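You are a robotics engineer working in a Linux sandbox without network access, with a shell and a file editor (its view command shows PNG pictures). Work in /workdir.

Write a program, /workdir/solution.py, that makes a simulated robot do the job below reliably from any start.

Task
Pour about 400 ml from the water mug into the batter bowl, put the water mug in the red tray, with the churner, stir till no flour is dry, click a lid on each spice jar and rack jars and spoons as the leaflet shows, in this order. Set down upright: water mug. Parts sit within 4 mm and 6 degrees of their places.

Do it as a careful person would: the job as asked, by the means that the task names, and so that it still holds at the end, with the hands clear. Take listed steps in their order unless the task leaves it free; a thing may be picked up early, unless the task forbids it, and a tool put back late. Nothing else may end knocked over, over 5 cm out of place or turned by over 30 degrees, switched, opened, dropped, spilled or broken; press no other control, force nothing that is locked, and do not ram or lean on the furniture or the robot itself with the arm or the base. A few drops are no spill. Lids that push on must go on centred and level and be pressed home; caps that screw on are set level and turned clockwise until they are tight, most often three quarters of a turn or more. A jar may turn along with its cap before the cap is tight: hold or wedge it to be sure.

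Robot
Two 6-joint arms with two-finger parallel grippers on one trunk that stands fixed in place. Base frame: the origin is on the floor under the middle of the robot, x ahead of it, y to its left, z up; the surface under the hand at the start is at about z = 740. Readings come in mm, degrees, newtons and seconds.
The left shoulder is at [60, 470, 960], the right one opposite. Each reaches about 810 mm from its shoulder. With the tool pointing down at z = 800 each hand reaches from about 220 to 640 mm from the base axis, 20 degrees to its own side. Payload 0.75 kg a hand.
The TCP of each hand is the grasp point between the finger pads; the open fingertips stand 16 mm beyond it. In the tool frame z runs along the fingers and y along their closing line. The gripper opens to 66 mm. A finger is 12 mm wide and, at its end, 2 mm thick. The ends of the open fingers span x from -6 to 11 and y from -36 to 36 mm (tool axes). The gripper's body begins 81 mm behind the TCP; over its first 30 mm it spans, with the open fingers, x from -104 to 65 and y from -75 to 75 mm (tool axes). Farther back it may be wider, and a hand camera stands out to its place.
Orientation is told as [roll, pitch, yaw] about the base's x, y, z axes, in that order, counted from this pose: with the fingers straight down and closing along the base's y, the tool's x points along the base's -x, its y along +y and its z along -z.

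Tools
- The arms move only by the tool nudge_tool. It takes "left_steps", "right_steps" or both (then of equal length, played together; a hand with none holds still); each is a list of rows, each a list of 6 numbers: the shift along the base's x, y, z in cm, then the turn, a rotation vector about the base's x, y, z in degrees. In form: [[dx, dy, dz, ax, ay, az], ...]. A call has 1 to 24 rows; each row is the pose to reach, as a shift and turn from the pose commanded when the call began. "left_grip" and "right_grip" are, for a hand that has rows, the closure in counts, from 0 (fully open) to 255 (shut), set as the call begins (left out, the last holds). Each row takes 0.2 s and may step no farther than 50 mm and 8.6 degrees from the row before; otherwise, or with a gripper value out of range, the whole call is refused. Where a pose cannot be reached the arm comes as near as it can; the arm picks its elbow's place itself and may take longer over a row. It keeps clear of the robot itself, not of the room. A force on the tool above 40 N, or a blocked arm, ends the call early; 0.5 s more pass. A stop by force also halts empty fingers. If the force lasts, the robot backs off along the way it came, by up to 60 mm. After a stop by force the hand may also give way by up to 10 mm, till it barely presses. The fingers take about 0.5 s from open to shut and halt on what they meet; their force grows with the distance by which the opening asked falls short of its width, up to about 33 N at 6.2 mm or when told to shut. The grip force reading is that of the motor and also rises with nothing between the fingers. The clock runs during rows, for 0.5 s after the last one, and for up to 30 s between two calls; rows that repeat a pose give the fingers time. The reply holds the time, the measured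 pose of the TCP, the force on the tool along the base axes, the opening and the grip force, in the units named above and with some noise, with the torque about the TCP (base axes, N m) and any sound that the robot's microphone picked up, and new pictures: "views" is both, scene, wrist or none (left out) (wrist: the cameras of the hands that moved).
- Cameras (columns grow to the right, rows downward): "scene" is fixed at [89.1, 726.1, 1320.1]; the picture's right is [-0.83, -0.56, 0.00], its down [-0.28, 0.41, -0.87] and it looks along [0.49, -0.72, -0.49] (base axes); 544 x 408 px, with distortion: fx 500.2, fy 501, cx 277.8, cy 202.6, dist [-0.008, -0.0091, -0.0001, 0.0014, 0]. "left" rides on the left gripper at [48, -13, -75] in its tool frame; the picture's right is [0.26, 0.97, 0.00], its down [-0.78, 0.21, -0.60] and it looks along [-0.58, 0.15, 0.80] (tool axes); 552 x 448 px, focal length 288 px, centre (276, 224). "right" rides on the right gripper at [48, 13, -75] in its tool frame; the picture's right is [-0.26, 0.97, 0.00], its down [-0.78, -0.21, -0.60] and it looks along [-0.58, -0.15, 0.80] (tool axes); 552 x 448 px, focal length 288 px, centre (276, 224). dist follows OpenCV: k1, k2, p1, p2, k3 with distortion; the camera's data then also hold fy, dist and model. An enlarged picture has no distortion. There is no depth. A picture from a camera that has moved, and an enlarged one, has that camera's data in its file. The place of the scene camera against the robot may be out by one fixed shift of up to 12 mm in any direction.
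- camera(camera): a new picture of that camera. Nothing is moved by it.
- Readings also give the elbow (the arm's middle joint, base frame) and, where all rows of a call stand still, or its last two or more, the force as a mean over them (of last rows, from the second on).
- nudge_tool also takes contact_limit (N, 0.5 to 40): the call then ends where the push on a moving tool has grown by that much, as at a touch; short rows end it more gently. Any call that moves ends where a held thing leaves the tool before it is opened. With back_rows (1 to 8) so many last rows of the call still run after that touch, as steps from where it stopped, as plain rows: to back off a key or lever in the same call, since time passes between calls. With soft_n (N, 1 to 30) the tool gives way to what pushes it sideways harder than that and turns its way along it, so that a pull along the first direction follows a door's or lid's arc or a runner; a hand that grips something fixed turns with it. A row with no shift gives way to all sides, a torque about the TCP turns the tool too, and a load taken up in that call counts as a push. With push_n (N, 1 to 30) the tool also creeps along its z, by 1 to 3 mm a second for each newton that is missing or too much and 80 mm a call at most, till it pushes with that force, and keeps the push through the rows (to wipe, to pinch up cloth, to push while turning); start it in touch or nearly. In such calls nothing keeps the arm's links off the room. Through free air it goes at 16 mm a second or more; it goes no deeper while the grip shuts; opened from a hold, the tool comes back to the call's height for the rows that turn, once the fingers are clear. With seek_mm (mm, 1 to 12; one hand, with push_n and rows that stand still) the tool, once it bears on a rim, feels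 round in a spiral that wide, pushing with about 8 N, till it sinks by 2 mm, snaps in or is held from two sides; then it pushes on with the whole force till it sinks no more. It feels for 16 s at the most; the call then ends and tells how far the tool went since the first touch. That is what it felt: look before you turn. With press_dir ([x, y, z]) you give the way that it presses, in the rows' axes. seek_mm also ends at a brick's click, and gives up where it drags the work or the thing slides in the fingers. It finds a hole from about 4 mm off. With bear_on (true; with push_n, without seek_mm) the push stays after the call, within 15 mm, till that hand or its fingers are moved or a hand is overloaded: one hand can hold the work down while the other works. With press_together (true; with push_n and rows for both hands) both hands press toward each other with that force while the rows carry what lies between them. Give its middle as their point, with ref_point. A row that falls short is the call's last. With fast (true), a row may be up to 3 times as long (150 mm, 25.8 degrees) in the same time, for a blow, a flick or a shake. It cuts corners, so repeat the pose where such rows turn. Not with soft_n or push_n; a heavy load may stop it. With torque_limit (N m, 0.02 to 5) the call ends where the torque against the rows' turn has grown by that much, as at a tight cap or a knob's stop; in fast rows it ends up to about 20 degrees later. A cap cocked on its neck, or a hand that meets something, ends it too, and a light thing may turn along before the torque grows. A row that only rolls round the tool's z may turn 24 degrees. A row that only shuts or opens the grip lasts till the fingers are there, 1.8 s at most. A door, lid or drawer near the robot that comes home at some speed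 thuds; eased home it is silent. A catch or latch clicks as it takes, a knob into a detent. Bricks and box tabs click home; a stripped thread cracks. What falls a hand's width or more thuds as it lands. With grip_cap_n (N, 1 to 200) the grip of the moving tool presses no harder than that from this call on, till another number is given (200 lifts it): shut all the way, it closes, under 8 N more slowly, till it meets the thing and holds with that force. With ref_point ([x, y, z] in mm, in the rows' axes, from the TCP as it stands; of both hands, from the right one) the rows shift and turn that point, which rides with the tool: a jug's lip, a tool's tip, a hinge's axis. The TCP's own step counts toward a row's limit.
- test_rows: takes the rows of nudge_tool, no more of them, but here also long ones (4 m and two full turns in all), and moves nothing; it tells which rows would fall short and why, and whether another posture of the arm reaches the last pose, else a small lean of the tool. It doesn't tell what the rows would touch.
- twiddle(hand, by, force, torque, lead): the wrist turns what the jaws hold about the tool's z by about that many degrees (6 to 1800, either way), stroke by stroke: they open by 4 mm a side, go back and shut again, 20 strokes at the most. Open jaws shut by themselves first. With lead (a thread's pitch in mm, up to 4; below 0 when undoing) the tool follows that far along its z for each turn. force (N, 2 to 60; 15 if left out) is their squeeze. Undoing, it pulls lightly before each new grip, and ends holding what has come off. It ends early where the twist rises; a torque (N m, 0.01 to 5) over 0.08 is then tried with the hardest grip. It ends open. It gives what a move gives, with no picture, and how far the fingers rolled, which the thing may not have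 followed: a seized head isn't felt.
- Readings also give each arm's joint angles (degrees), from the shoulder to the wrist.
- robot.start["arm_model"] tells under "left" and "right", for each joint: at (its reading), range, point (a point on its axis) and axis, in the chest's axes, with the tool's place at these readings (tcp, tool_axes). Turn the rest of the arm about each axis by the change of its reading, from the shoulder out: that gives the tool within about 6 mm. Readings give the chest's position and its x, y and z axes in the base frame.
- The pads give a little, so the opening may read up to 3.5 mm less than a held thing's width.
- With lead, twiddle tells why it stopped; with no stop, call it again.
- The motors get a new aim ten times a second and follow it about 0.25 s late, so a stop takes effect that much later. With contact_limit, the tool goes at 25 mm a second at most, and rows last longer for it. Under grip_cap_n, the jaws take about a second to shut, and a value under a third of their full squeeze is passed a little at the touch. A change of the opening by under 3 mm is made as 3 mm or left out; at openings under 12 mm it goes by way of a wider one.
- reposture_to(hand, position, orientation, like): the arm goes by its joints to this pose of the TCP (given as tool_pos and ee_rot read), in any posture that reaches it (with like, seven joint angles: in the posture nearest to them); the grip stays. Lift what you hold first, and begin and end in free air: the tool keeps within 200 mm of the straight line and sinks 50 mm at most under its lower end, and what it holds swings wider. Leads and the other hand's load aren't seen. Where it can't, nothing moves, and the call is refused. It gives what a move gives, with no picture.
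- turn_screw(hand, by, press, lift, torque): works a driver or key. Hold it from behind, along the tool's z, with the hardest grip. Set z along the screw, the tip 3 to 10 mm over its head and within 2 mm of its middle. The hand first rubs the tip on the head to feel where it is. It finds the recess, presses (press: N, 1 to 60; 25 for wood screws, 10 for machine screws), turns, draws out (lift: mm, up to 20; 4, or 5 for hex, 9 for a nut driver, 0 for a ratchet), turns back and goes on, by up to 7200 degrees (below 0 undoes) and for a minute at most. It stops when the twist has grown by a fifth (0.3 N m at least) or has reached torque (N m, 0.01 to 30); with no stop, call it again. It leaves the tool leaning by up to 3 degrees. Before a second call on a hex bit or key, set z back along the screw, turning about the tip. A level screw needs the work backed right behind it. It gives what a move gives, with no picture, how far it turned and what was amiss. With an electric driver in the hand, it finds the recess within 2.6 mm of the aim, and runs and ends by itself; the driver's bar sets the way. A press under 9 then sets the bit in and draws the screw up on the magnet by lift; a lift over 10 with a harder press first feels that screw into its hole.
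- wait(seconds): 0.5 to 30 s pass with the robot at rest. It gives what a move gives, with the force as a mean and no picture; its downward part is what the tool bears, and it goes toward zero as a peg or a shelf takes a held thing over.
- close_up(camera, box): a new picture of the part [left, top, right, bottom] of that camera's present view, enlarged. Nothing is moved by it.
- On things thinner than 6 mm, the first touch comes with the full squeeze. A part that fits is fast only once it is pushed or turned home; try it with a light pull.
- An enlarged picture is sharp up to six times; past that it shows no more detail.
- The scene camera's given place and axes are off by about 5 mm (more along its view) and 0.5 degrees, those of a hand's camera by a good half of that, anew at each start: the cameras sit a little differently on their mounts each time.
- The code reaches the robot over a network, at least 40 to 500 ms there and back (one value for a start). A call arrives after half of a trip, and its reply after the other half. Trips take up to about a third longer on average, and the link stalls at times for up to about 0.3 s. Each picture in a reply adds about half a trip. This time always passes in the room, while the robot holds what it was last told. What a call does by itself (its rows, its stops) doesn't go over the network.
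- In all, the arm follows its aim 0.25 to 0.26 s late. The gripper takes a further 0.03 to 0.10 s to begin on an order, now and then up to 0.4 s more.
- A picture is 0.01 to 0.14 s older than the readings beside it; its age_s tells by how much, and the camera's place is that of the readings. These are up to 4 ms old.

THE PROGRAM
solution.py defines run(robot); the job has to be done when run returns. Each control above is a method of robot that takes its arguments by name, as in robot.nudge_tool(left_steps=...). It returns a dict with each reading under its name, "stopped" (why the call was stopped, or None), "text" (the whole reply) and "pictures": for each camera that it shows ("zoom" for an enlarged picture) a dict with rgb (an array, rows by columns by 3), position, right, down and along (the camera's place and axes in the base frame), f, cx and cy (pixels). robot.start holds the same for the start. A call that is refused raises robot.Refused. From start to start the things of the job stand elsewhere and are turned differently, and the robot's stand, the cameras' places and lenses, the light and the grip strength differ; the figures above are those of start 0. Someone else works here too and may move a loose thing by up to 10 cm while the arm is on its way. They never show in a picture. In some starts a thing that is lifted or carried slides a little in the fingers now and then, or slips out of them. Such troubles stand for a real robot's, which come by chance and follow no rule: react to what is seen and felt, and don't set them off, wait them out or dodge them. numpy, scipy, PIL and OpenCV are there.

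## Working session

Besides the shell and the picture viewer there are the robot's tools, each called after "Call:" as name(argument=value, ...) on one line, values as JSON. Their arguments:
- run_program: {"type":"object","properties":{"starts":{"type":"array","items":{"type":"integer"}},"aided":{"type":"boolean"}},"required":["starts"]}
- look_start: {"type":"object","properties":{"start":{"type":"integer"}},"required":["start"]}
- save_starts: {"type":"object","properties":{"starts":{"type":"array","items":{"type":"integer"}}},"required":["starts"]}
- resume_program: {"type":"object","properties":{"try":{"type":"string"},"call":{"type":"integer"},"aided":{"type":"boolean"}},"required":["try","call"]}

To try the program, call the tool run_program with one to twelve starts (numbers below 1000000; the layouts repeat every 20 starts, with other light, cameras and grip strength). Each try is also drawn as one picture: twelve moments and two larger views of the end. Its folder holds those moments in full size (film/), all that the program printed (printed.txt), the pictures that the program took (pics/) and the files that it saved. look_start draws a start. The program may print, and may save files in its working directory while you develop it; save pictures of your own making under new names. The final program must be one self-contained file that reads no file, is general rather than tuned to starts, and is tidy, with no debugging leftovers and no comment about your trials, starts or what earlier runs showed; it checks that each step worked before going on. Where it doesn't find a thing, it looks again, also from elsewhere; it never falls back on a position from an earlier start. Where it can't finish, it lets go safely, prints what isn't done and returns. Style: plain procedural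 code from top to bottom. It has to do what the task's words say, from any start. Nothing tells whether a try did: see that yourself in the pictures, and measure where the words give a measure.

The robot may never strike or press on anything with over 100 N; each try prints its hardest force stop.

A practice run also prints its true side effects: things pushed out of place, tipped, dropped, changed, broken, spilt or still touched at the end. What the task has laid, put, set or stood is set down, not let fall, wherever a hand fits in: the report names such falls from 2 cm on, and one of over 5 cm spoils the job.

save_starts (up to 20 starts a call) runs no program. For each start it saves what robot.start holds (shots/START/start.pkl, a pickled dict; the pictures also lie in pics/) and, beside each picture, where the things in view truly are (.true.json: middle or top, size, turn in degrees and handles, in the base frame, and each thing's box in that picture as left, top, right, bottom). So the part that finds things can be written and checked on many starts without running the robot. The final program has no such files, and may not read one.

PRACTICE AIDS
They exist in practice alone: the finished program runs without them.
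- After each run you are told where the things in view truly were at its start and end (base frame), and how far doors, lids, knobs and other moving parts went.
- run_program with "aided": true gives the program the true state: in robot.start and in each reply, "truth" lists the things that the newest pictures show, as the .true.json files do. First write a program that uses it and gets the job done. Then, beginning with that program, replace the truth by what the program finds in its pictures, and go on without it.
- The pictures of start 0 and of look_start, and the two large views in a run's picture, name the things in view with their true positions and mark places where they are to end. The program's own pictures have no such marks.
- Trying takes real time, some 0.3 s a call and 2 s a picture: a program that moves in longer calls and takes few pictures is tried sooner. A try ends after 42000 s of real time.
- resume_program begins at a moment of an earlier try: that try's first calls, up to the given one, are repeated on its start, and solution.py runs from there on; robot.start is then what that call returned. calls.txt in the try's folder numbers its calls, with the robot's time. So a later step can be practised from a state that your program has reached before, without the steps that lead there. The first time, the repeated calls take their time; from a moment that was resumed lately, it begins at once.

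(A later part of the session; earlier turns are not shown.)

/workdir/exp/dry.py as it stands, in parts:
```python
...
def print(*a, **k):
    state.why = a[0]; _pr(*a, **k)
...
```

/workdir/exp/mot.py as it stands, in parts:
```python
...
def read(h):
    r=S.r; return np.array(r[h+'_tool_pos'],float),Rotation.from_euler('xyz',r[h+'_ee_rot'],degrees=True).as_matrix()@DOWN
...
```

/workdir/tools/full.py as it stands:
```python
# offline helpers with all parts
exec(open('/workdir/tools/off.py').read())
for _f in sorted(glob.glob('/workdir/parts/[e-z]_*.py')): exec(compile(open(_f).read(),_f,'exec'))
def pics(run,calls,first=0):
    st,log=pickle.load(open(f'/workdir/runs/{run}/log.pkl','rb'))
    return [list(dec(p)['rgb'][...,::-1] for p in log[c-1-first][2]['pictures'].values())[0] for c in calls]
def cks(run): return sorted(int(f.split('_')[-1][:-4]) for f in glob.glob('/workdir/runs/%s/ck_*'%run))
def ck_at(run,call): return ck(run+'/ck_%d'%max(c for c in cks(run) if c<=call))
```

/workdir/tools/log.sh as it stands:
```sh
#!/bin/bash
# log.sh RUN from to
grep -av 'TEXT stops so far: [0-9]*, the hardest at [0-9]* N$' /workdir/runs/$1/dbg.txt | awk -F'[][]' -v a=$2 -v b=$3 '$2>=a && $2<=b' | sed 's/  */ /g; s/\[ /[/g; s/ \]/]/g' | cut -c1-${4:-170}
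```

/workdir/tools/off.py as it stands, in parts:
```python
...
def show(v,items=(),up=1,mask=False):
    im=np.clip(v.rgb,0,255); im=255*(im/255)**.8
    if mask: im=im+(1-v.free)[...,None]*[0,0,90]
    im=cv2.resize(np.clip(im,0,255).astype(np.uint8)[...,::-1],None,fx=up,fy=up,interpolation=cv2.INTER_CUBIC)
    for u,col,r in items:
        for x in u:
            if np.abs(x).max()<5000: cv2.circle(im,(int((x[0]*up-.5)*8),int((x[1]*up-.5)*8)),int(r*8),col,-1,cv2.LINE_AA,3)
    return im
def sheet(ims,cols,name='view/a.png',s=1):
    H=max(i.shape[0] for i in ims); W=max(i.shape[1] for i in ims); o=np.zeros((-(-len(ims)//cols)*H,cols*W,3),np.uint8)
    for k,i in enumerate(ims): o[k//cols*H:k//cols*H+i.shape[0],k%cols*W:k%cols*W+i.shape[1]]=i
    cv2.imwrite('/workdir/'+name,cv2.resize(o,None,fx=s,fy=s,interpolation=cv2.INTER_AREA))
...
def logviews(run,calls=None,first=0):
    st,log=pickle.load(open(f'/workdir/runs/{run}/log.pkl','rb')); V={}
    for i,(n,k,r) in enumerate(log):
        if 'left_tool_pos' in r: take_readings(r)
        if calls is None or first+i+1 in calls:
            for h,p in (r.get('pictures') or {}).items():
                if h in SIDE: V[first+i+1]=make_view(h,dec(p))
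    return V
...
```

```bash
cd /workdir; cat > /tmp/a.py <<'E'
import re,glob
for f in sorted(glob.glob('/workdir/runs/021_start*/dbg.txt')):
    L=[l for l in open(f,errors='ignore') if 'TEXT' not in l]
    for i,l in enumerate(L):
        if ' PUT ' in l and 'mug' not in l and 'sight' in L[i-1]:
            print(f.split('/')[-2][-2:], re.sub(r'\s+',' ',L[i-1]).replace('sight ','').replace('match ','').replace('shown ','')[:70].ljust(70), ' '.join(l.split()[-4:-2]))
E
python /tmp/a.py | grep -v ' lid ' | sed 's/\[ /[/g; s/ \]/]/g; s/  */ /g'
```

```text
30 [370] turmeric 0.73 0.50 [-5.1 -0. -3.5] [0. 4.5 -0.] d 117.4 tilt49 sw0
30 [405] turmeric 0.73 0.50 [-5.4 0.1 -3.1] [0. 5. 0.] d 116.7 tilt49 sw0
30 [441] turmeric 0.80 0.50 [-6.2 0. -4.4] [0. 5.4 -0.] d 117.8 tilt49 sw0
30 [480] turmeric 0.80 0.50 [-5.1 -0. -3.3] [0. 4.5 0.] d 117.8 tilt49 sw0
30 [515] turmeric 0.80 0.50 [-5.9 0. -3.7] [0. 5.3 0.] d 118.0 tilt49 sw0
30 [550] chilli 0.75 0.53 [0.8 -0.1 -0.6] [0. -0.8 -0.] d 133.2 tilt28 sw0
30 [579] mustard 0.69 0.53 [0.2 0. -0.2] [0. -0.2 0.] d 135.5 tilt20 sw15
30 [608] salt 0.81 0.53 [0.7 0.3 -0.2] [0. -0.5 0.] d 135.9 tilt20 sw-7
30 [638] cumin 0.81 0.53 [0.1 -0.4 0.7] [0. 0. -0.] d 141.7 tilt10 sw15
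30 [679] coriander 0.56 0.53 [0.6 0.3 0.3] [0. -0.2 0.] d 141.1 tilt10 sw23
30 [707] spoon 2 1.00 0.30 [0.2 -0.8 2.1] [0.1 -0.5 -0.4] d 121.4 tilt20 sw-14
30 [734] spoon 1 0.83 0.27 [7.5 -1.1 -0.8] [-0.2 -6.7 -0.9] d 121.0 tilt20 sw-9
30 [759] spoon 1 0.86 0.32 [3.3 -1.1 -1.5] [-0.2 -5.2 -0.5] d 122.5 tilt0 sw-9
33 [390] chilli 0.83 0.60 [0.6 -0.9 0.] [0. -0. -0.] d 142.8 tilt10 sw8
33 [433] turmeric 0.88 0.57 [0.1 0.3 0.1] [-0. -0. -0.] d 144.8 tilt0 sw0
33 [459] turmeric 0.64 0.47 [-5.7 -0.1 -4.] [0. 4.9 -0.] d 118.1 tilt49 sw0
33 [504] turmeric 0.57 0.47 [-6.4 0. -2.9] [0. 6.2 -0.] d 118.8 tilt49 sw0
33 [545] chilli 0.80 0.50 [1.5 0.3 1.] [-0. -0.5 0.] d 124.0 tilt42 sw16
33 [576] mustard 0.82 0.57 [0.9 -0.1 0.2] [0. -0.6 -0.] d 134.0 tilt28 sw15
33 [607] salt 0.88 0.57 [-0.2 0.4 0.3] [-0. 0. 0.] d 135.9 tilt28 sw0
33 [641] cumin 0.81 0.53 [0.8 -0.1 0.3] [0. -0.6 -0.] d 138.5 tilt20 sw8
33 [674] coriander 0.59 0.57 [-0.6 0.2 0.3] [0. -0. 0.] d 141.0 tilt10 sw16
33 [741] spoon 2 0.95 0.45 [-0.5 -1. -0.4] [-0. -1.9 -0.7] d 115.8 tilt15 sw160
33 [803] spoon 2 0.82 0.25 [4.3 0.6 -1.4] [0.2 -7. 1.] d 122.7 tilt10 sw-19
33 [829] spoon 2 1.00 0.25 [2.3 0.6 3.] [0.4 -2.1 0.] d 123.0 tilt20 sw-19
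33 [950] spoon 1 0.85 0.30 [5.7 -0.5 -1.6] [0. -8.1 -2.1] d 121.8 tilt0 sw-14
33 [985] spoon 1 0.71 0.32 [4.8 -0.9 0.2] [0. -7.8 -0.9] d 124.6 tilt0 sw-14
33 [1017] spoon 1 0.79 0.32 [4.9 0.5 -0.8] [0.1 -6.9 -2.7] d 125.5 tilt0 sw-14
33 [1045] spoon 1 0.83 0.27 [5.6 -0.7 -0.5] [-0. -4.6 -1.6] d 121.2 tilt0 sw-14
35 [406] turmeric 0.82 0.57 [-0.4 0.1 0.1] [-0. -0. -0.] d 142.5 tilt0 sw0
35 [465] turmeric 0.93 0.50 [0.8 -0.2 0.2] [0. -0.2 -0.] d 129.2 tilt42 sw0
35 [496] chilli 0.53 0.50 [-3.2 -0.1 -3.] [0. 2.5 -0.] d 116.1 tilt49 sw0
35 [541] mustard 0.76 0.57 [1.4 0.3 -0.3] [0. -0.2 0.] d 129.0 tilt28 sw8
35 [571] salt 0.88 0.53 [1.5 0.3 0.4] [0. -0.1 0.] d 126.4 tilt35 sw0
35 [630] coriander 1.00 0.57 [0.9 0.5 0.6] [-0. -0.5 0.] d 139.7 tilt10 sw7
35 [665] spoon 1 0.83 0.27 [0.7 1.4 6.2] [0.5 1.7 -1.3] d 121.1 tilt20 sw-27
35 [693] spoon 2 None None None d 119.2 tilt30 sw-23
35 [717] spoon 2 0.82 0.25 [-1.2 0.5 3.8] [0.2 2.4 -1.5] d 121.1 tilt0 sw-23
36 [450] chilli 0.75 0.53 [0.4 0. 0.5] [-0. 0.1 -0.] d 127.3 tilt28 sw8
36 [482] mustard 0.53 0.57 [-0.1 -0.1 0.2] [-0. 0.4 -0.] d 132.8 tilt20 sw16
36 [523] salt 0.94 0.57 [0.1 -0. -0.5] [0. -0.2 0.] d 131.2 tilt20 sw0
36 [551] cumin 1.00 0.60 [0.6 -0.5 0.1] [0. -0.1 -0.] d 135.1 tilt10 sw7
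36 [586] coriander 0.72 0.60 [-0.3 -0. 0.7] [0. 0.2 0.] d 138.0 tilt0 sw29
36 [619] spoon 2 None None None d 115.4 tilt20 sw-17
36 [676] spoon 1 0.67 0.27 [1.2 -0. 0.] [0.1 -1.3 -1.3] d 115.4 tilt0 sw-12
37 [486] chilli 0.88 0.53 [-0.1 -0.4 -0.3] [-0. 0.4 -0.] d 125.7 tilt35 sw7
37 [530] mustard 0.40 0.50 [-0.1 -0.2 -0.1] [-0. -2.9 -0.] d 121.7 tilt42 sw8
37 [563] salt 0.76 0.57 [1.2 -0.5 0.3] [-0. 0.2 -0.] d 130.5 tilt28 sw0
37 [599] coriander 0.76 0.57 [2.2 0. 0.6] [-0. -2.9 -0.] d 139.7 tilt10 sw0
37 [630] spoon 2 0.85 0.45 [0.9 -0.6 -0.1] [0. -1.3 0.1] d 113.6 tilt15 sw156
37 [740] spoon 1 0.75 0.27 [0.8 0.7 0.6] [0.1 -2.6 -1.1] d 119.6 tilt0 sw-18
39 [422] salt 0.94 0.57 [0.8 -0.5 0.3] [0. -0. 0.] d 145.7 tilt0 sw0
39 [470] turmeric 0.50 0.47 [-5.3 0. -3.4] [0. 4.9 0.] d 120.2 tilt49 sw0
39 [558] mustard 0.94 0.53 [0.1 0.3 1.3] [-0. 0.1 0.] d 123.6 tilt42 sw23
39 [599] salt 0.93 0.47 [0.4 -0.6 0.6] [0. 0.2 -0.] d 123.6 tilt42 sw0
39 [627] cumin 0.93 0.50 [-0.7 0.3 -0.1] [-0. 0.4 0.] d 138.2 tilt20 sw23
39 [664] coriander 0.88 0.53 [1.7 0.5 1.8] [-0. -0.7 0.] d 125.6 tilt42 sw31
39 [699] spoon 2 1.00 0.25 [0.7 0.3 1.] [0.2 -1. -0.3] d 122.9 tilt20 sw-4
```

```bash
cd /workdir; cat > /tmp/b.py <<'E'
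exec(open('/workdir/tools/full.py').read())
ims=[]
for run,calls in (('021_start30',[370,405]),('021_start33',[462,463])):
    ck_at(run,calls[0])
    V=logviews(run,calls)
    for c,v in V.items(): ims.append(show(v)); print(run,c)
sheet(ims,3)
E
python /tmp/b.py; tools/log.sh 021_start33 440 505 170
```

```text
021_start30 370
021_start30 405
[441] lower 9 -1 [0. -0.1 14.2 0.2 0.] -> [0.3 -1.3 -0.5 -0. -0.3] [2.4 0.7 4.7]
[443] GRIP turmeric r tilt49 sw0 c0.0 r495
[446] sight turmeric match 0.93 shown 1.00 [-0.2 0.1 -0.1] [0. -0. -0.] d 217.8
[446] seen turmeric [555.1 -491.1] -1.7 TRUE [552.0, -498.0, 769.0] yaw 18.0 tilt 0 z [740.0, 798.0]
[450] sight turmeric match 0.90 shown 1.00 [-0. 0.2 0.6] [-0. 0. 0.] d 153.1
[452] gap 46.2 off [-0.1 0.3 -0.9] [-2.7 -0.5 3.1]
[458] sight rack match 0.98 shown 0.55 [-0.6 0.9 -0.2] [-0. 0. -0.] d 332.3
[458] seen rack [618.6 -172.7] -87.5 TRUE [619.0, -181.0, 754.0] yaw -88.0 tilt 0 z [740.0, 768.0]
[459] sight turmeric match 0.64 shown 0.47 [-5.7 -0.1 -4.] [0. 4.9 -0.] d 118.1
[459] PUT turmeric r tilt49 sw0 c0.1 r725
[470] lower 15.0 5.0 [0.2 0.1 17.3 0.1 -0.] -> [0.8 -1.1 8.3 -0.4 0.3] [-1.4 -2.2 4.6]
[471] lower 2.0 -2 [0.8 -1.1 8.3 -0.4 0.3] -> [2.9 -0.2 8.5 -0.4 -0.1] [-8.4 -6.8 3.7]
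[471] !!! While trying to rack the turmeric jar: the turmeric jar sticks in its hole.
[472] PUT turmeric r tilt49 sw0 c0.0 r495
[479] lower 9 -1 [-0.2 0.9 15.2 -0.1 -0.] -> [0.7 -0.7 -1.7 -0.1 -0.3] [-5.5 0.2 2.7]
[481] GRIP turmeric r tilt49 sw0 c0.0 r496
[485] sight turmeric match 0.93 shown 1.00 [8. -0.5 0.] [-0. -0. 0.] d 218.9
[485] seen turmeric [563.7 -492.8] -1.9 TRUE [560.0, -500.0, 769.0] yaw 18.0 tilt 0 z [740.0, 798.0]
[489] sight turmeric match 0.97 shown 1.00 [-0. 0. 0.4] [-0. 0. 0.] d 153.9
[497] gap 46.2 off [4.9 0. -0.7] [-0.6 -0.6 0.3]
[503] sight rack match 0.96 shown 0.53 [-0.1 0.1 -0.1] [-0. 0. -0.1] d 331.8
[503] seen rack [618.6 -172.7] -87.5 TRUE [619.0, -181.0, 754.0] yaw -88.0 tilt 0 z [740.0, 768.0]
[504] sight turmeric match 0.57 shown 0.47 [-6.4 0. -2.9] [0. 6.2 -0.] d 118.8
[504] PUT turmeric r tilt49 sw0 c0.2 r725
```

```bash
cd /workdir; cat > /tmp/b.py <<'E'
exec(open('/workdir/tools/full.py').read())
ims=[]
for run,calls in (('021_start30',[370,550]),('021_start33',[459,545]),('021_start39',[470,558])):
    ck_at(run,calls[0])
    V=logviews(run,calls)
    for c,v in V.items(): ims.append(show(v)); print(run,c)
sheet(ims,3)
E
python /tmp/b.py
```

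```text
021_start30 370
021_start30 550
021_start33 459
021_start33 545
021_start39 470
021_start39 558
```

View /workdir/view/a.png

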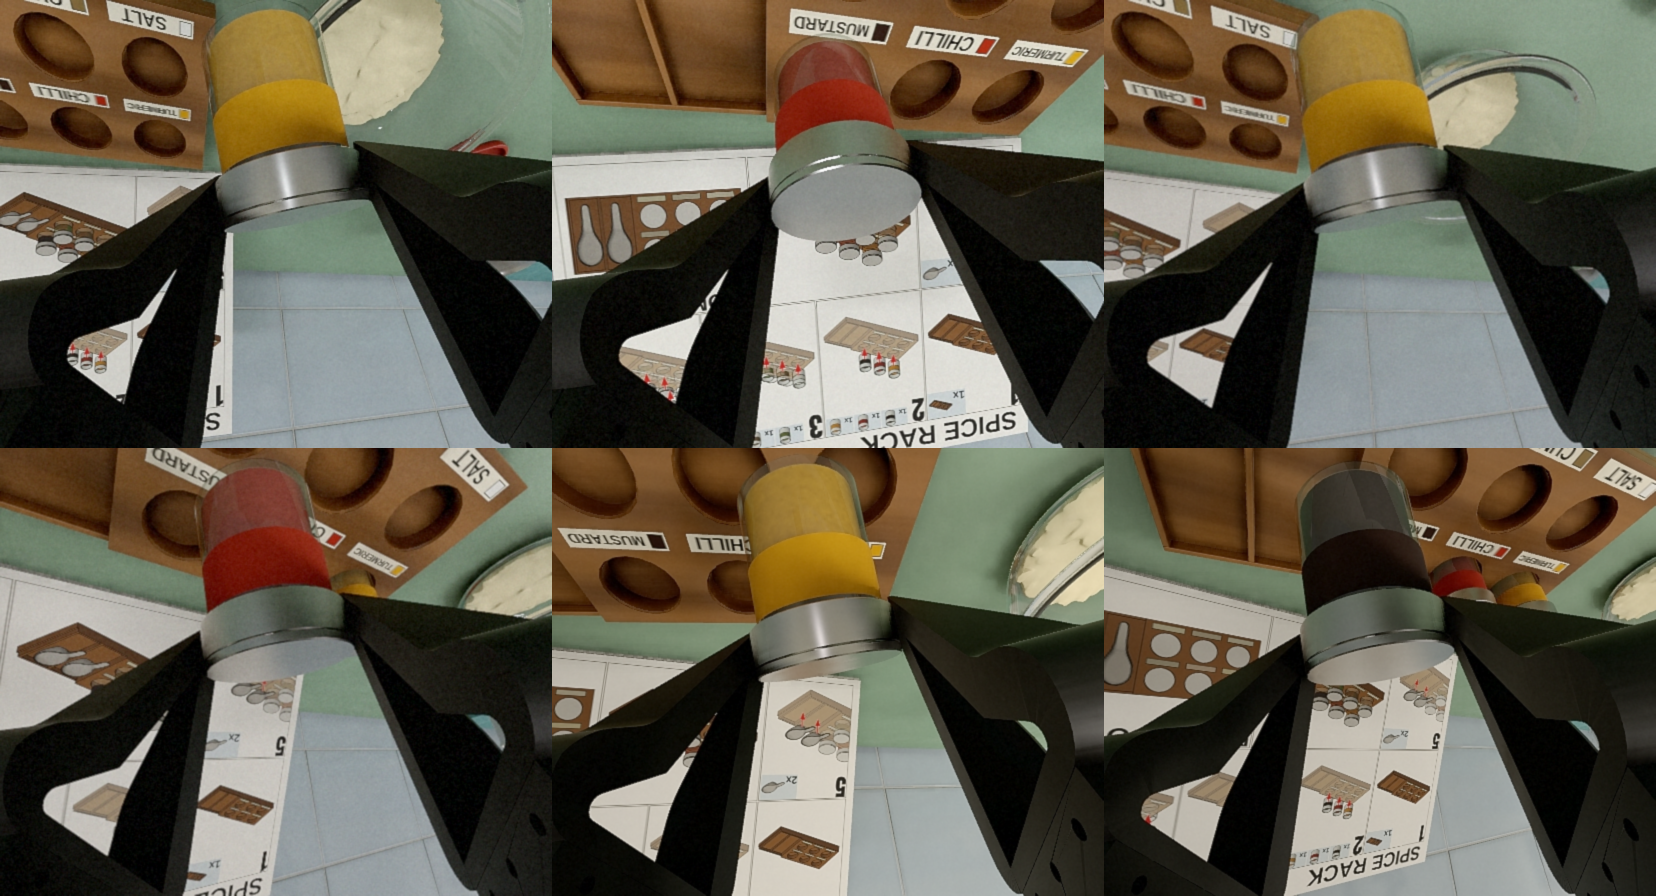

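```bash
cd /workdir; cat tools/tr.py; python tools/tr.py 021_start33 488 497 | cut -c1-200; tools/log.sh 021_start30 692 776 150
```

```text
# tr.py RUN a b [first]: per call: hand, rows, commanded end, measured TCP, force, gap, joints
import sys,pickle,numpy as np
np.set_printoptions(precision=1,suppress=True,linewidth=200)
run,a,b=sys.argv[1],int(sys.argv[2]),int(sys.argv[3]); first=int(sys.argv[4]) if len(sys.argv)>4 else 0
st,log=pickle.load(open(f'/workdir/runs/{run}/log.pkl','rb'))
for i in range(a,b+1):
    n,k,r=log[i-1-first]
    if r is None or 'left_tool_pos' not in r: print(i,n); continue
    h='left' if 'left_steps' in k or k.get('hand')=='left' else 'right'; s=k.get(h+'_steps',[[0]*6])
    print(i,h[0],len(s),np.array(s[-1])*[10,10,10,1,1,1],'->',np.array(r[h+'_tool_pos']),'F',np.array(r[h+'_wrist_force']).round(),'g',r[h+'_finger_gap'],np.delete(r[h+'_joint angles'],2),'P' if r.get('pictures') else '','STOP' if r['stopped'] else '')
488 r 5 [ 46.2  -1.6 -24.9   0.3  -1.4   0. ] -> [ 532.8 -478.5  822.8] F [-6.  0.  3.] g 57.3 [ -1.7  22.9 127.   -4.5 -19.1   0.5]  
489 r 1 [ 0.  0.  0.  0. -0.  0.] -> [ 533.1 -478.5  822.9] F [-5.  1.  3.] g 57.3 [ -1.7  22.9 127.   -4.5 -19.2   0.5] P 
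490 r 5 [ 25.4   0.4 -23.   -0.   -0.   -0. ] -> [ 559.8 -478.4  800.7] F [-4.  0.  3.] g 57.3 [ -1.4  29.6 120.9  -3.5 -20.1  -0.2]  
491 r 2 [-8.9 -2.1 -8.2 -0.1  2.  -0.1] -> [ 556.3 -478.9  797.6] F [1. 0. 2.] g 57.3 [ -1.5  29.7 121.3  -3.6 -20.   -0.3]  
492 r 2 [ 6.2 -0.8  4.3 -0.  -0.9 -0.1] -> [ 556.1 -479.8  796.9] F [-6.  1.  3.] g 57.3 [ -1.6  29.7 121.2  -3.4 -19.5  -0.5]  
493 r 2 [ 2.2 -0.2  2.1  0.2 -0.8 -0.2] -> [ 558.7 -480.1  798.4] F [-4.  0.  3.] g 57.3 [ -1.6  29.9 120.9  -3.4 -20.1  -0.1]  
494 r 2 [-3.8  0.1  6.2 -0.1  0.3  0.1] -> [ 555.7 -480.5  796.2] F [ 6.  1. -4.] g 57.3 [ -1.7  29.9 121.4  -3.7 -20.1  -0.1]  
495 r 2 [ 5.7  1.5  4.9  0.1 -0.8 -0. ] -> [ 556.2 -481.2  796.8] F [-2. -1. -4.] g 57.3 [ -1.6  29.8 121.3  -2.6 -19.8  -0.4]  
496 r 2 [ 2.7  0.8  3.  -0.3 -1.   0.5] -> [ 558.8 -479.3  799.1] F [-0.  0. -4.] g 57.3 [ -1.6  29.8 121.   -3.5 -20.1  -0.4]  
497 r 4 [-0.  0. -0. -0. -0.  0.] -> [ 560.2 -478.6  800.8] F [-1. -1.  0.] g 46.2 [ -1.4  29.7 120.9  -2.9 -20.6  -0.6]  
[692] sight coriander match 0.90 shown 1.00 [0.2 0.6 0.] [-0. -0. -0.] d 225.4
[692] seen coriander [593. -244.7] 46.9 TRUE [589.0, -244.0, 783.0] yaw 93.0 tilt 0 z [754.0, 812.0]
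[692] ===== rack spoon 2 sim 1139.2 cpu 56.8
[692] GRIP spoon 2 r tilt20 sw-44 c0.7 r482
[697] sight spoon 2 match 1.00 shown 0.93 [-0.6 0.2 0.1] [-0. 0. 0.5] d 195.0
[697] seen spoon 2 [542.4 -492.1] 133.6 TRUE [538.0, -491.0, 758.0] yaw 133.0 tilt 1 z [739.0, 776.0]
[700] sight spoon 2 match 0.95 shown 0.86 [0.4 -0.2 0.] [-0. -0. 0.1] d 153.4
[702] gap 18.7 off [1.6 -0.2 0.7] [-2.4 -1.1 3.9]
[706] sight rack match 0.90 shown 0.43 [-0.5 0.1 0.] [0. 0. 0.2] d 328.0
[706] seen rack [620.5 -235.3] -88.4 TRUE [616.0, -234.0, 754.0] yaw -88.0 tilt 0 z [740.0, 768.0]
[707] sight spoon 2 match 1.00 shown 0.30 [0.2 -0.8 2.1] [0.1 -0.5 -0.4] d 121.4
[707] PUT spoon 2 r tilt20 sw-14 c2.9 r584
[715] lower 9 -1 [-0.6 -0.4 13.7 0.1 0.1] -> [0.6 0.1 -0.7 0.1 -0.1] [0.1 -0.2 3.1]
[719] sight spoon 2 match 1.00 shown 0.91 [-2.5 0.8 -1.] [-0. -0. -0.4] d 195.8
[719] seen spoon 2 [623.7 -310.7] -178.5 TRUE [619.0, -309.0, 772.0] yaw -179.0 tilt 1 z [753.0, 790.0]
[719] ===== rack spoon 1 sim 1182.5 cpu 57.6
[719] GRIP spoon 1 r tilt20 sw40 c1.4 r640
[723] sight spoon 1 match 1.00 shown 0.91 [-0.2 0.9 -0.5] [-0. -0. -1.7] d 195.2
[723] seen spoon 1 [694.4 -559.2] -149.2 TRUE [690.0, -558.0, 758.0] yaw -150.0 tilt 1 z [739.0, 776.0]
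[726] sight spoon 1 match 0.95 shown 0.84 [0.3 -0. -0.5] [0. -0. 0.2] d 151.9
[729] gap 18.7 off [0.8 0.1 -0.2] [4.4 -1.6 1.9]
[733] sight rack match 0.88 shown 0.53 [-0.3 0.1 0.2] [0. 0. 0.1] d 386.1
[733] seen rack [620.4 -235.4] -88.4 TRUE [616.0, -234.0, 754.0] yaw -88.0 tilt 0 z [740.0, 768.0]
[734] sight spoon 1 match 0.83 shown 0.27 [7.5 -1.1 -0.8] [-0.2 -6.7 -0.9] d 121.0
[734] PUT spoon 1 r tilt20 sw-9 c1.9 r573
[741] lower 9 -1 [-0. 0. 13.4 -0. 0.] -> [1.6 0.2 -2.3 -0.4 -0.2] [-2. -0.2 2.9]
[745] sight spoon 1 match 1.00 shown 1.00 [-8.6 -0.5 -0.2] [0. -0. 0.8] d 194.4
[745] seen spoon 1 [630.8 -362.9] -177.7 TRUE [627.0, -362.0, 772.0] yaw -178.0 tilt 1 z [753.0, 790.0]
[745] !!! While trying to rack spoon 1: spoon 1 is off the middle of its slot.
[746] GRIP spoon 1 r tilt0 sw-8 c0.0 r580
[749] sight spoon 1 match 1.00 shown 1.00 [-0.1 -0.2 0.] [0. 0. -0.1] d 211.5
[749] seen spoon 1 [630.9 -362.7] -177.8 TRUE [627.0, -362.0, 772.0] yaw -178.0 tilt 1 z [753.0, 790.0]
[752] sight spoon 1 match 1.00 shown 0.89 [0.2 0.1 -0.2] [0. -0. 0.2] d 152.6
[755] gap 18.7 off [1.3 -0. 1.4] [14. 2.8 -0.2]
[758] sight rack match 0.79 shown 0.52 [-0.5 0. -0.1] [0. 0. 0.1] d 326.5
[758] seen rack [620.4 -235.3] -88.5 TRUE [616.0, -234.0, 754.0] yaw -88.0 tilt 0 z [740.0, 768.0]
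[759] sight spoon 1 match 0.86 shown 0.32 [3.3 -1.1 -1.5] [-0.2 -5.2 -0.5] d 122.5
[759] PUT spoon 1 r tilt0 sw-9 c1.8 r573
[768] lower 9 -1 [-0.4 0.1 13.8 0.3 0.1] -> [-0.6 -0.2 -0.4 0.1 -0.1] [-6.3 -1.9 1.4]
[772] sight spoon 1 match 1.00 shown 1.00 [-1.2 0.5 -0.] [-0. 0. -0.2] d 209.9
[772] seen spoon 1 [625.5 -363.5] -178.8 TRUE [622.0, -362.0, 772.0] yaw -179.0 tilt 1 z [754.0, 790.0]
[772] ===== take the hands away sim 1262.3 cpu 58.9
[776] !!! Not done: rack the turmeric jar.
[776] END sim 1270.4 cpu 58.9
```

```bash
cd /workdir; tools/log.sh 021_start33 688 1000 150
```

```text
[691] lower 15.0 5.0 [-1.7 -0. 17.7 0.3 0.2] -> [3.7 -0.2 13.1 -1. 0.2] [3.3 1.6 10.5]
[699] lower 15.0 5.0 [0.2 -0.7 20.7 -0.2 -0.1] -> [4.1 -1.5 12.9 -0.8 0.5] [-1.1 -0.4 9.8]
[707] lower 15.0 5.0 [0.3 0.5 20.3 0.1 0.1] -> [1.6 1.3 13.7 -0.9 -0.2] [2.2 2.2 6.8]
[715] lower 15.0 5.0 [-0.5 -0.1 18.5 0.4 0.2] -> [0.7 1.5 6.1 -0.3 -0.] [0.7 0.8 1.4]
[718] lower 2.0 -2 [0.7 1.5 6.1 -0.3 -0.] -> [1.9 0.5 0.8 -0.4 -0.] [-6.1 -2.9 0.4]
[722] sight coriander match 0.90 shown 1.00 [-1.6 0.5 -0.] [0. 0. 0.] d 229.1
[722] seen coriander [591.8 -183.9] 44.6 TRUE [592.0, -192.0, 783.0] yaw -17.0 tilt 0 z [754.0, 812.0]
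[722] ===== rack spoon 2 sim 1178.1 cpu 57.5
[722] GRIP spoon 2 r tilt15 sw36 c0.1 r379
[726] sight spoon 2 match 1.00 shown 1.00 [-0.3 0.3 0.5] [0. -0. 0.5] d 203.7
[726] seen spoon 2 [439.1 -487.] 34.2 TRUE [436.0, -493.0, 758.0] yaw 33.0 tilt 1 z [739.0, 776.0]
[730] sight spoon 2 match 0.97 shown 0.73 [-0.3 -0.3 0.2] [0. -0. -0.1] d 146.8
[735] gap 18.6 off [-0.1 -0. -0.4] [0.5 0.6 2.9]
[740] sight rack match 0.74 shown 0.54 [-1.2 -0.5 -0.6] [0. -0. 0.] d 282.0
[740] seen rack [618.1 -172.7] -87.6 TRUE [619.0, -181.0, 754.0] yaw -88.0 tilt 0 z [740.0, 768.0]
[741] sight spoon 2 match 0.95 shown 0.45 [-0.5 -1. -0.4] [-0. -1.9 -0.7] d 115.8
[741] PUT spoon 2 r tilt15 sw160 c5.5 r603
[748] lower 9 -1 [-0.1 1. 14.3 0.2 -0.1] -> [-0.8 -0.5 2.2 0.1 0.5] [-0.3 0.6 1.1]
[752] sight spoon 2 match 1.00 shown 1.00 [-1.5 -1.1 0.4] [0. -0. -1.4] d 206.0
[752] seen spoon 2 [623.6 -245.5] -179.0 TRUE [624.0, -254.0, 772.0] yaw -179.0 tilt 1 z [753.0, 790.0]
[752] !!! While trying to rack spoon 2: spoon 2 is off the middle of its slot.
[753] GRIP spoon 2 r tilt12 sw-20 c0.9 r606
[757] sight spoon 2 match 1.00 shown 0.84 [0.5 0.8 0.4] [-0. 0. -0.3] d 211.1
[757] seen spoon 2 [623.2 -246.] -179.3 TRUE [624.0, -254.0, 772.0] yaw -179.0 tilt 1 z [753.0, 790.0]
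[761] sight spoon 2 match 1.00 shown 0.84 [-0.1 0.3 0.] [0. -0. 0.2] d 151.1
[767] gap 16.5 off [-0.2 -0.1 -0.2] [-2.2 -1.3 2.]
[768] PUT spoon 2 r tilt12 sw0 c0.1 r524
[777] lower 9 -1 [-0.1 0.6 12. 0.2 0.] -> [-1.6 -2.4 1.7 0.2 0.3] [-7.5 1.9 2.4]
[787] lower 9 -1 [-0.9 0.4 14.9 0.2 -0.1] -> [1.3 0.2 -0.7 -0.1 0.] [-2. 0.9 4.5]
[789] GRIP spoon 2 r tilt10 sw0 c0.0 r523
[792] sight spoon 2 match 1.00 shown 0.89 [-2.9 0.9 0.3] [-0. 0. 8.9] d 227.2
[792] seen spoon 2 [581.6 -541.3] -178.8 TRUE [579.0, -549.0, 758.0] yaw 180.0 tilt 1 z [740.0, 776.0]
[795] sight spoon 2 match 0.97 shown 0.84 [0.3 0.1 0.2] [0. -0. 0.2] d 154.4
[797] gap 17.4 off [-0.3 -0. -0.5] [-5.7 1. 1.8]
[802] sight rack match 0.75 shown 0.43 [-0.5 0.5 -0.] [-0. -0. 0.] d 386.2
[802] seen rack [618.6 -173.1] -87.6 TRUE [619.0, -181.0, 754.0] yaw -88.0 tilt 0 z [740.0, 768.0]
[803] sight spoon 2 match 0.82 shown 0.25 [4.3 0.6 -1.4] [0.2 -7. 1.] d 122.7
[803] PUT spoon 2 r tilt10 sw-19 c5.2 r604
[811] lower 9 -1 [0.9 0.2 13. -0.2 0.] -> [-0. -1.8 -0.2 0.6 0.3] [0.3 2.2 3.]
[815] sight spoon 2 match 1.00 shown 0.86 [-6.1 1.4 0.3] [-0. 0. 4.5] d 224.1
[815] seen spoon 2 [627.9 -246.9] -172.7 TRUE [628.0, -255.0, 772.0] yaw -174.0 tilt 1 z [753.0, 790.0]
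[815] !!! While trying to rack spoon 2: spoon 2 is off the middle of its slot.
[816] GRIP spoon 2 r tilt20 sw-14 c2.1 r610
[819] sight spoon 2 match 1.00 shown 0.91 [-1. 0.1 -0.7] [-0. -0. 0.] d 198.0
[819] seen spoon 2 [628.6 -246.9] -172.7 TRUE [628.0, -255.0, 772.0] yaw -174.0 tilt 1 z [753.0, 790.0]
[822] sight spoon 2 match 0.92 shown 0.82 [0.6 0.1 -0.5] [-0. -0. 0.3] d 156.3
[825] gap 18.3 off [0.6 -0. 0.5] [8.3 3.7 0.3]
[828] sight rack match 0.79 shown 0.41 [-0.4 -0.2 -0.1] [-0. -0. 0.] d 330.0
[828] seen rack [618.4 -173.] -87.6 TRUE [619.0, -181.0, 754.0] yaw -88.0 tilt 0 z [740.0, 768.0]
[829] sight spoon 2 match 1.00 shown 0.25 [2.3 0.6 3.] [0.4 -2.1 0.] d 123.0
[829] PUT spoon 2 r tilt20 sw-19 c4.1 r603
[838] lower 9 -1 [-0.4 0.1 15.2 -0.3 -0.1] -> [-0.4 -0.9 -1.8 0.3 0.2] [-0.2 -0.2 4.2]
[842] sight spoon 2 match 1.00 shown 0.91 [-0.9 1.5 0.1] [-0. 0. 3.4] d 194.7
[842] seen spoon 2 [622.9 -248.1] -174.4 TRUE [623.0, -256.0, 772.0] yaw -176.0 tilt 1 z [753.0, 790.0]
[842] ===== rack spoon 1 sim 1364.9 cpu 60.7
[842] GRIP spoon 1 r tilt23 sw88 c0.6 r651
[847] sight spoon 1 match 0.94 shown 0.82 [0.3 -0.1 0.4] [0. 0. -0.9] d 198.1
[847] seen spoon 1 [709.5 -421.6] -88.2 TRUE [707.0, -430.0, 758.0] yaw -90.0 tilt 1 z [739.0, 776.0]
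[850] sight spoon 1 match 0.97 shown 0.73 [0.1 0.4 -0.6] [0. -0. -0.] d 152.4
[858] !!! While trying to rack spoon 1: the spoon 1 is not where it was.
[866] FIND 3 []
[866] GRIP spoon 1 r tilt23 sw93 c0.6 r640
[870] sight spoon 1 match 1.00 shown 0.82 [0.4 -0.3 0.2] [-0. 0. 0.2] d 199.0
[870] seen spoon 1 [697.4 -406.1] -80.6 TRUE [695.0, -415.0, 758.0] yaw -83.0 tilt 1 z [740.0, 776.0]
[872] sight spoon 1 match 0.97 shown 0.82 [0.2 -0.1 -0.1] [-0. -0. 0.2] d 150.0
[882] !!! While trying to rack spoon 1: the spoon 1 is not where it was.
[893] FIND 3 []
[893] GRIP spoon 1 r tilt23 sw97 c0.7 r631
[897] sight spoon 1 match 0.95 shown 0.91 [0.5 -0.5 0.8] [0. 0. 0.2] d 254.9
[897] seen spoon 1 [687. -396.6] -75.7 TRUE [685.0, -405.0, 758.0] yaw -77.0 tilt 1 z [740.0, 776.0]
[901] sight spoon 1 match 1.00 shown 0.80 [0.1 -0.3 0.5] [0. 0. 0.] d 151.2
[905] gap 16.2 off [-0.5 0. 0.5] [-4.2 -0.4 2.]
[906] PUT spoon 1 r tilt23 sw0 c0.5 r524
[915] lower 9 -1 [0.8 0.2 14.2 -0. 0.3] -> [-3.8 -0.8 1.8 0.6 0.2] [-4.8 -0.1 2.2]
[922] lower 9 -1 [-0.2 0.8 14.4 0.4 -0.3] -> [-2.9 -2. 0.6 0.2 0.5] [-7.3 0.1 3.]
[928] lower 9 -1 [-0.6 0.4 14.6 0. -0.1] -> [2.3 -0.6 -0.7 -0.4 0.1] [-3.2 0.7 6.1]
[930] GRIP spoon 1 r tilt0 sw0 c0.0 r522
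[933] sight spoon 1 match 1.00 shown 0.89 [-3.1 -0.9 0.2] [0. 0. -7.1] d 199.3
[933] seen spoon 1 [581. -538.6] 165.2 TRUE [578.0, -546.0, 758.0] yaw 164.0 tilt 1 z [740.0, 776.0]
[936] sight spoon 1 match 1.00 shown 0.84 [0.3 0.3 -0.1] [-0. -0. 0.2] d 154.9
[944] gap 18.6 off [1.1 0.1 -0.8] [-5.1 -0.3 1.5]
[949] sight rack match 0.72 shown 0.47 [-0.3 -0.2 -0.2] [-0. 0. 0.1] d 328.2
[949] seen rack [618.3 -173.1] -87.6 TRUE [619.0, -181.0, 754.0] yaw -88.0 tilt 0 z [740.0, 768.0]
[950] sight spoon 1 match 0.85 shown 0.30 [5.7 -0.5 -1.6] [0. -8.1 -2.1] d 121.8
[950] PUT spoon 1 r tilt0 sw-14 c0.9 r588
[962] lower 9 -1 [1.6 1.3 11.3 -0.6 -0.3] -> [-0.8 -0.5 -2.5 0. 0.] [0. 0. 1.7]
[966] sight spoon 1 match 0.97 shown 0.82 [-6.4 -0.3 0.1] [0. 0. 1.7] d 200.8
[966] seen spoon 1 [630.7 -299.9] -175.8 TRUE [630.0, -308.0, 772.0] yaw -177.0 tilt 1 z [754.0, 790.0]
[966] !!! While trying to rack spoon 1: spoon 1 is off the middle of its slot.
[967] GRIP spoon 1 r tilt0 sw-12 c0.3 r595
[970] sight spoon 1 match 1.00 shown 0.86 [0. 0.2 0.4] [-0. 0. 0.] d 200.1
[970] seen spoon 1 [630.7 -300.1] -175.8 TRUE [630.0, -308.0, 772.0] yaw -177.0 tilt 1 z [754.0, 790.0]
[972] sight spoon 1 match 1.00 shown 0.82 [0.2 -0.1 -0.2] [0. -0. 0.2] d 152.5
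[980] gap 18.6 off [1.1 -0.1 2.9] [-0.1 -0.3 -0.9]
[984] sight rack match 0.73 shown 0.48 [-0.2 0.3 -0.2] [0. 0. 0.] d 328.9
[984] seen rack [618.5 -173.2] -87.6 TRUE [619.0, -181.0, 754.0] yaw -88.0 tilt 0 z [740.0, 768.0]
[985] sight spoon 1 match 0.71 shown 0.32 [4.8 -0.9 0.2] [0. -7.8 -0.9] d 124.6
[985] PUT spoon 1 r tilt0 sw-14 c0.9 r588
[994] lower 9 -1 [-0.4 0.6 13.1 -0. -0.] -> [-0.1 -0.3 -0.6 0. 0.1] [-1.1 -1.3 1.9]
[998] sight spoon 1 match 1.00 shown 0.84 [-6.4 1.7 0.5] [-0. 0. 1.1] d 201.1
[998] seen spoon 1 [630.5 -302.2] -176.7 TRUE [630.0, -310.0, 772.0] yaw -178.0 tilt 1 z [753.0, 790.0]
[998] !!! While trying to rack spoon 1: spoon 1 is off the middle of its slot.
[999] GRIP spoon 1 r tilt0 sw-13 c0.2 r594
```

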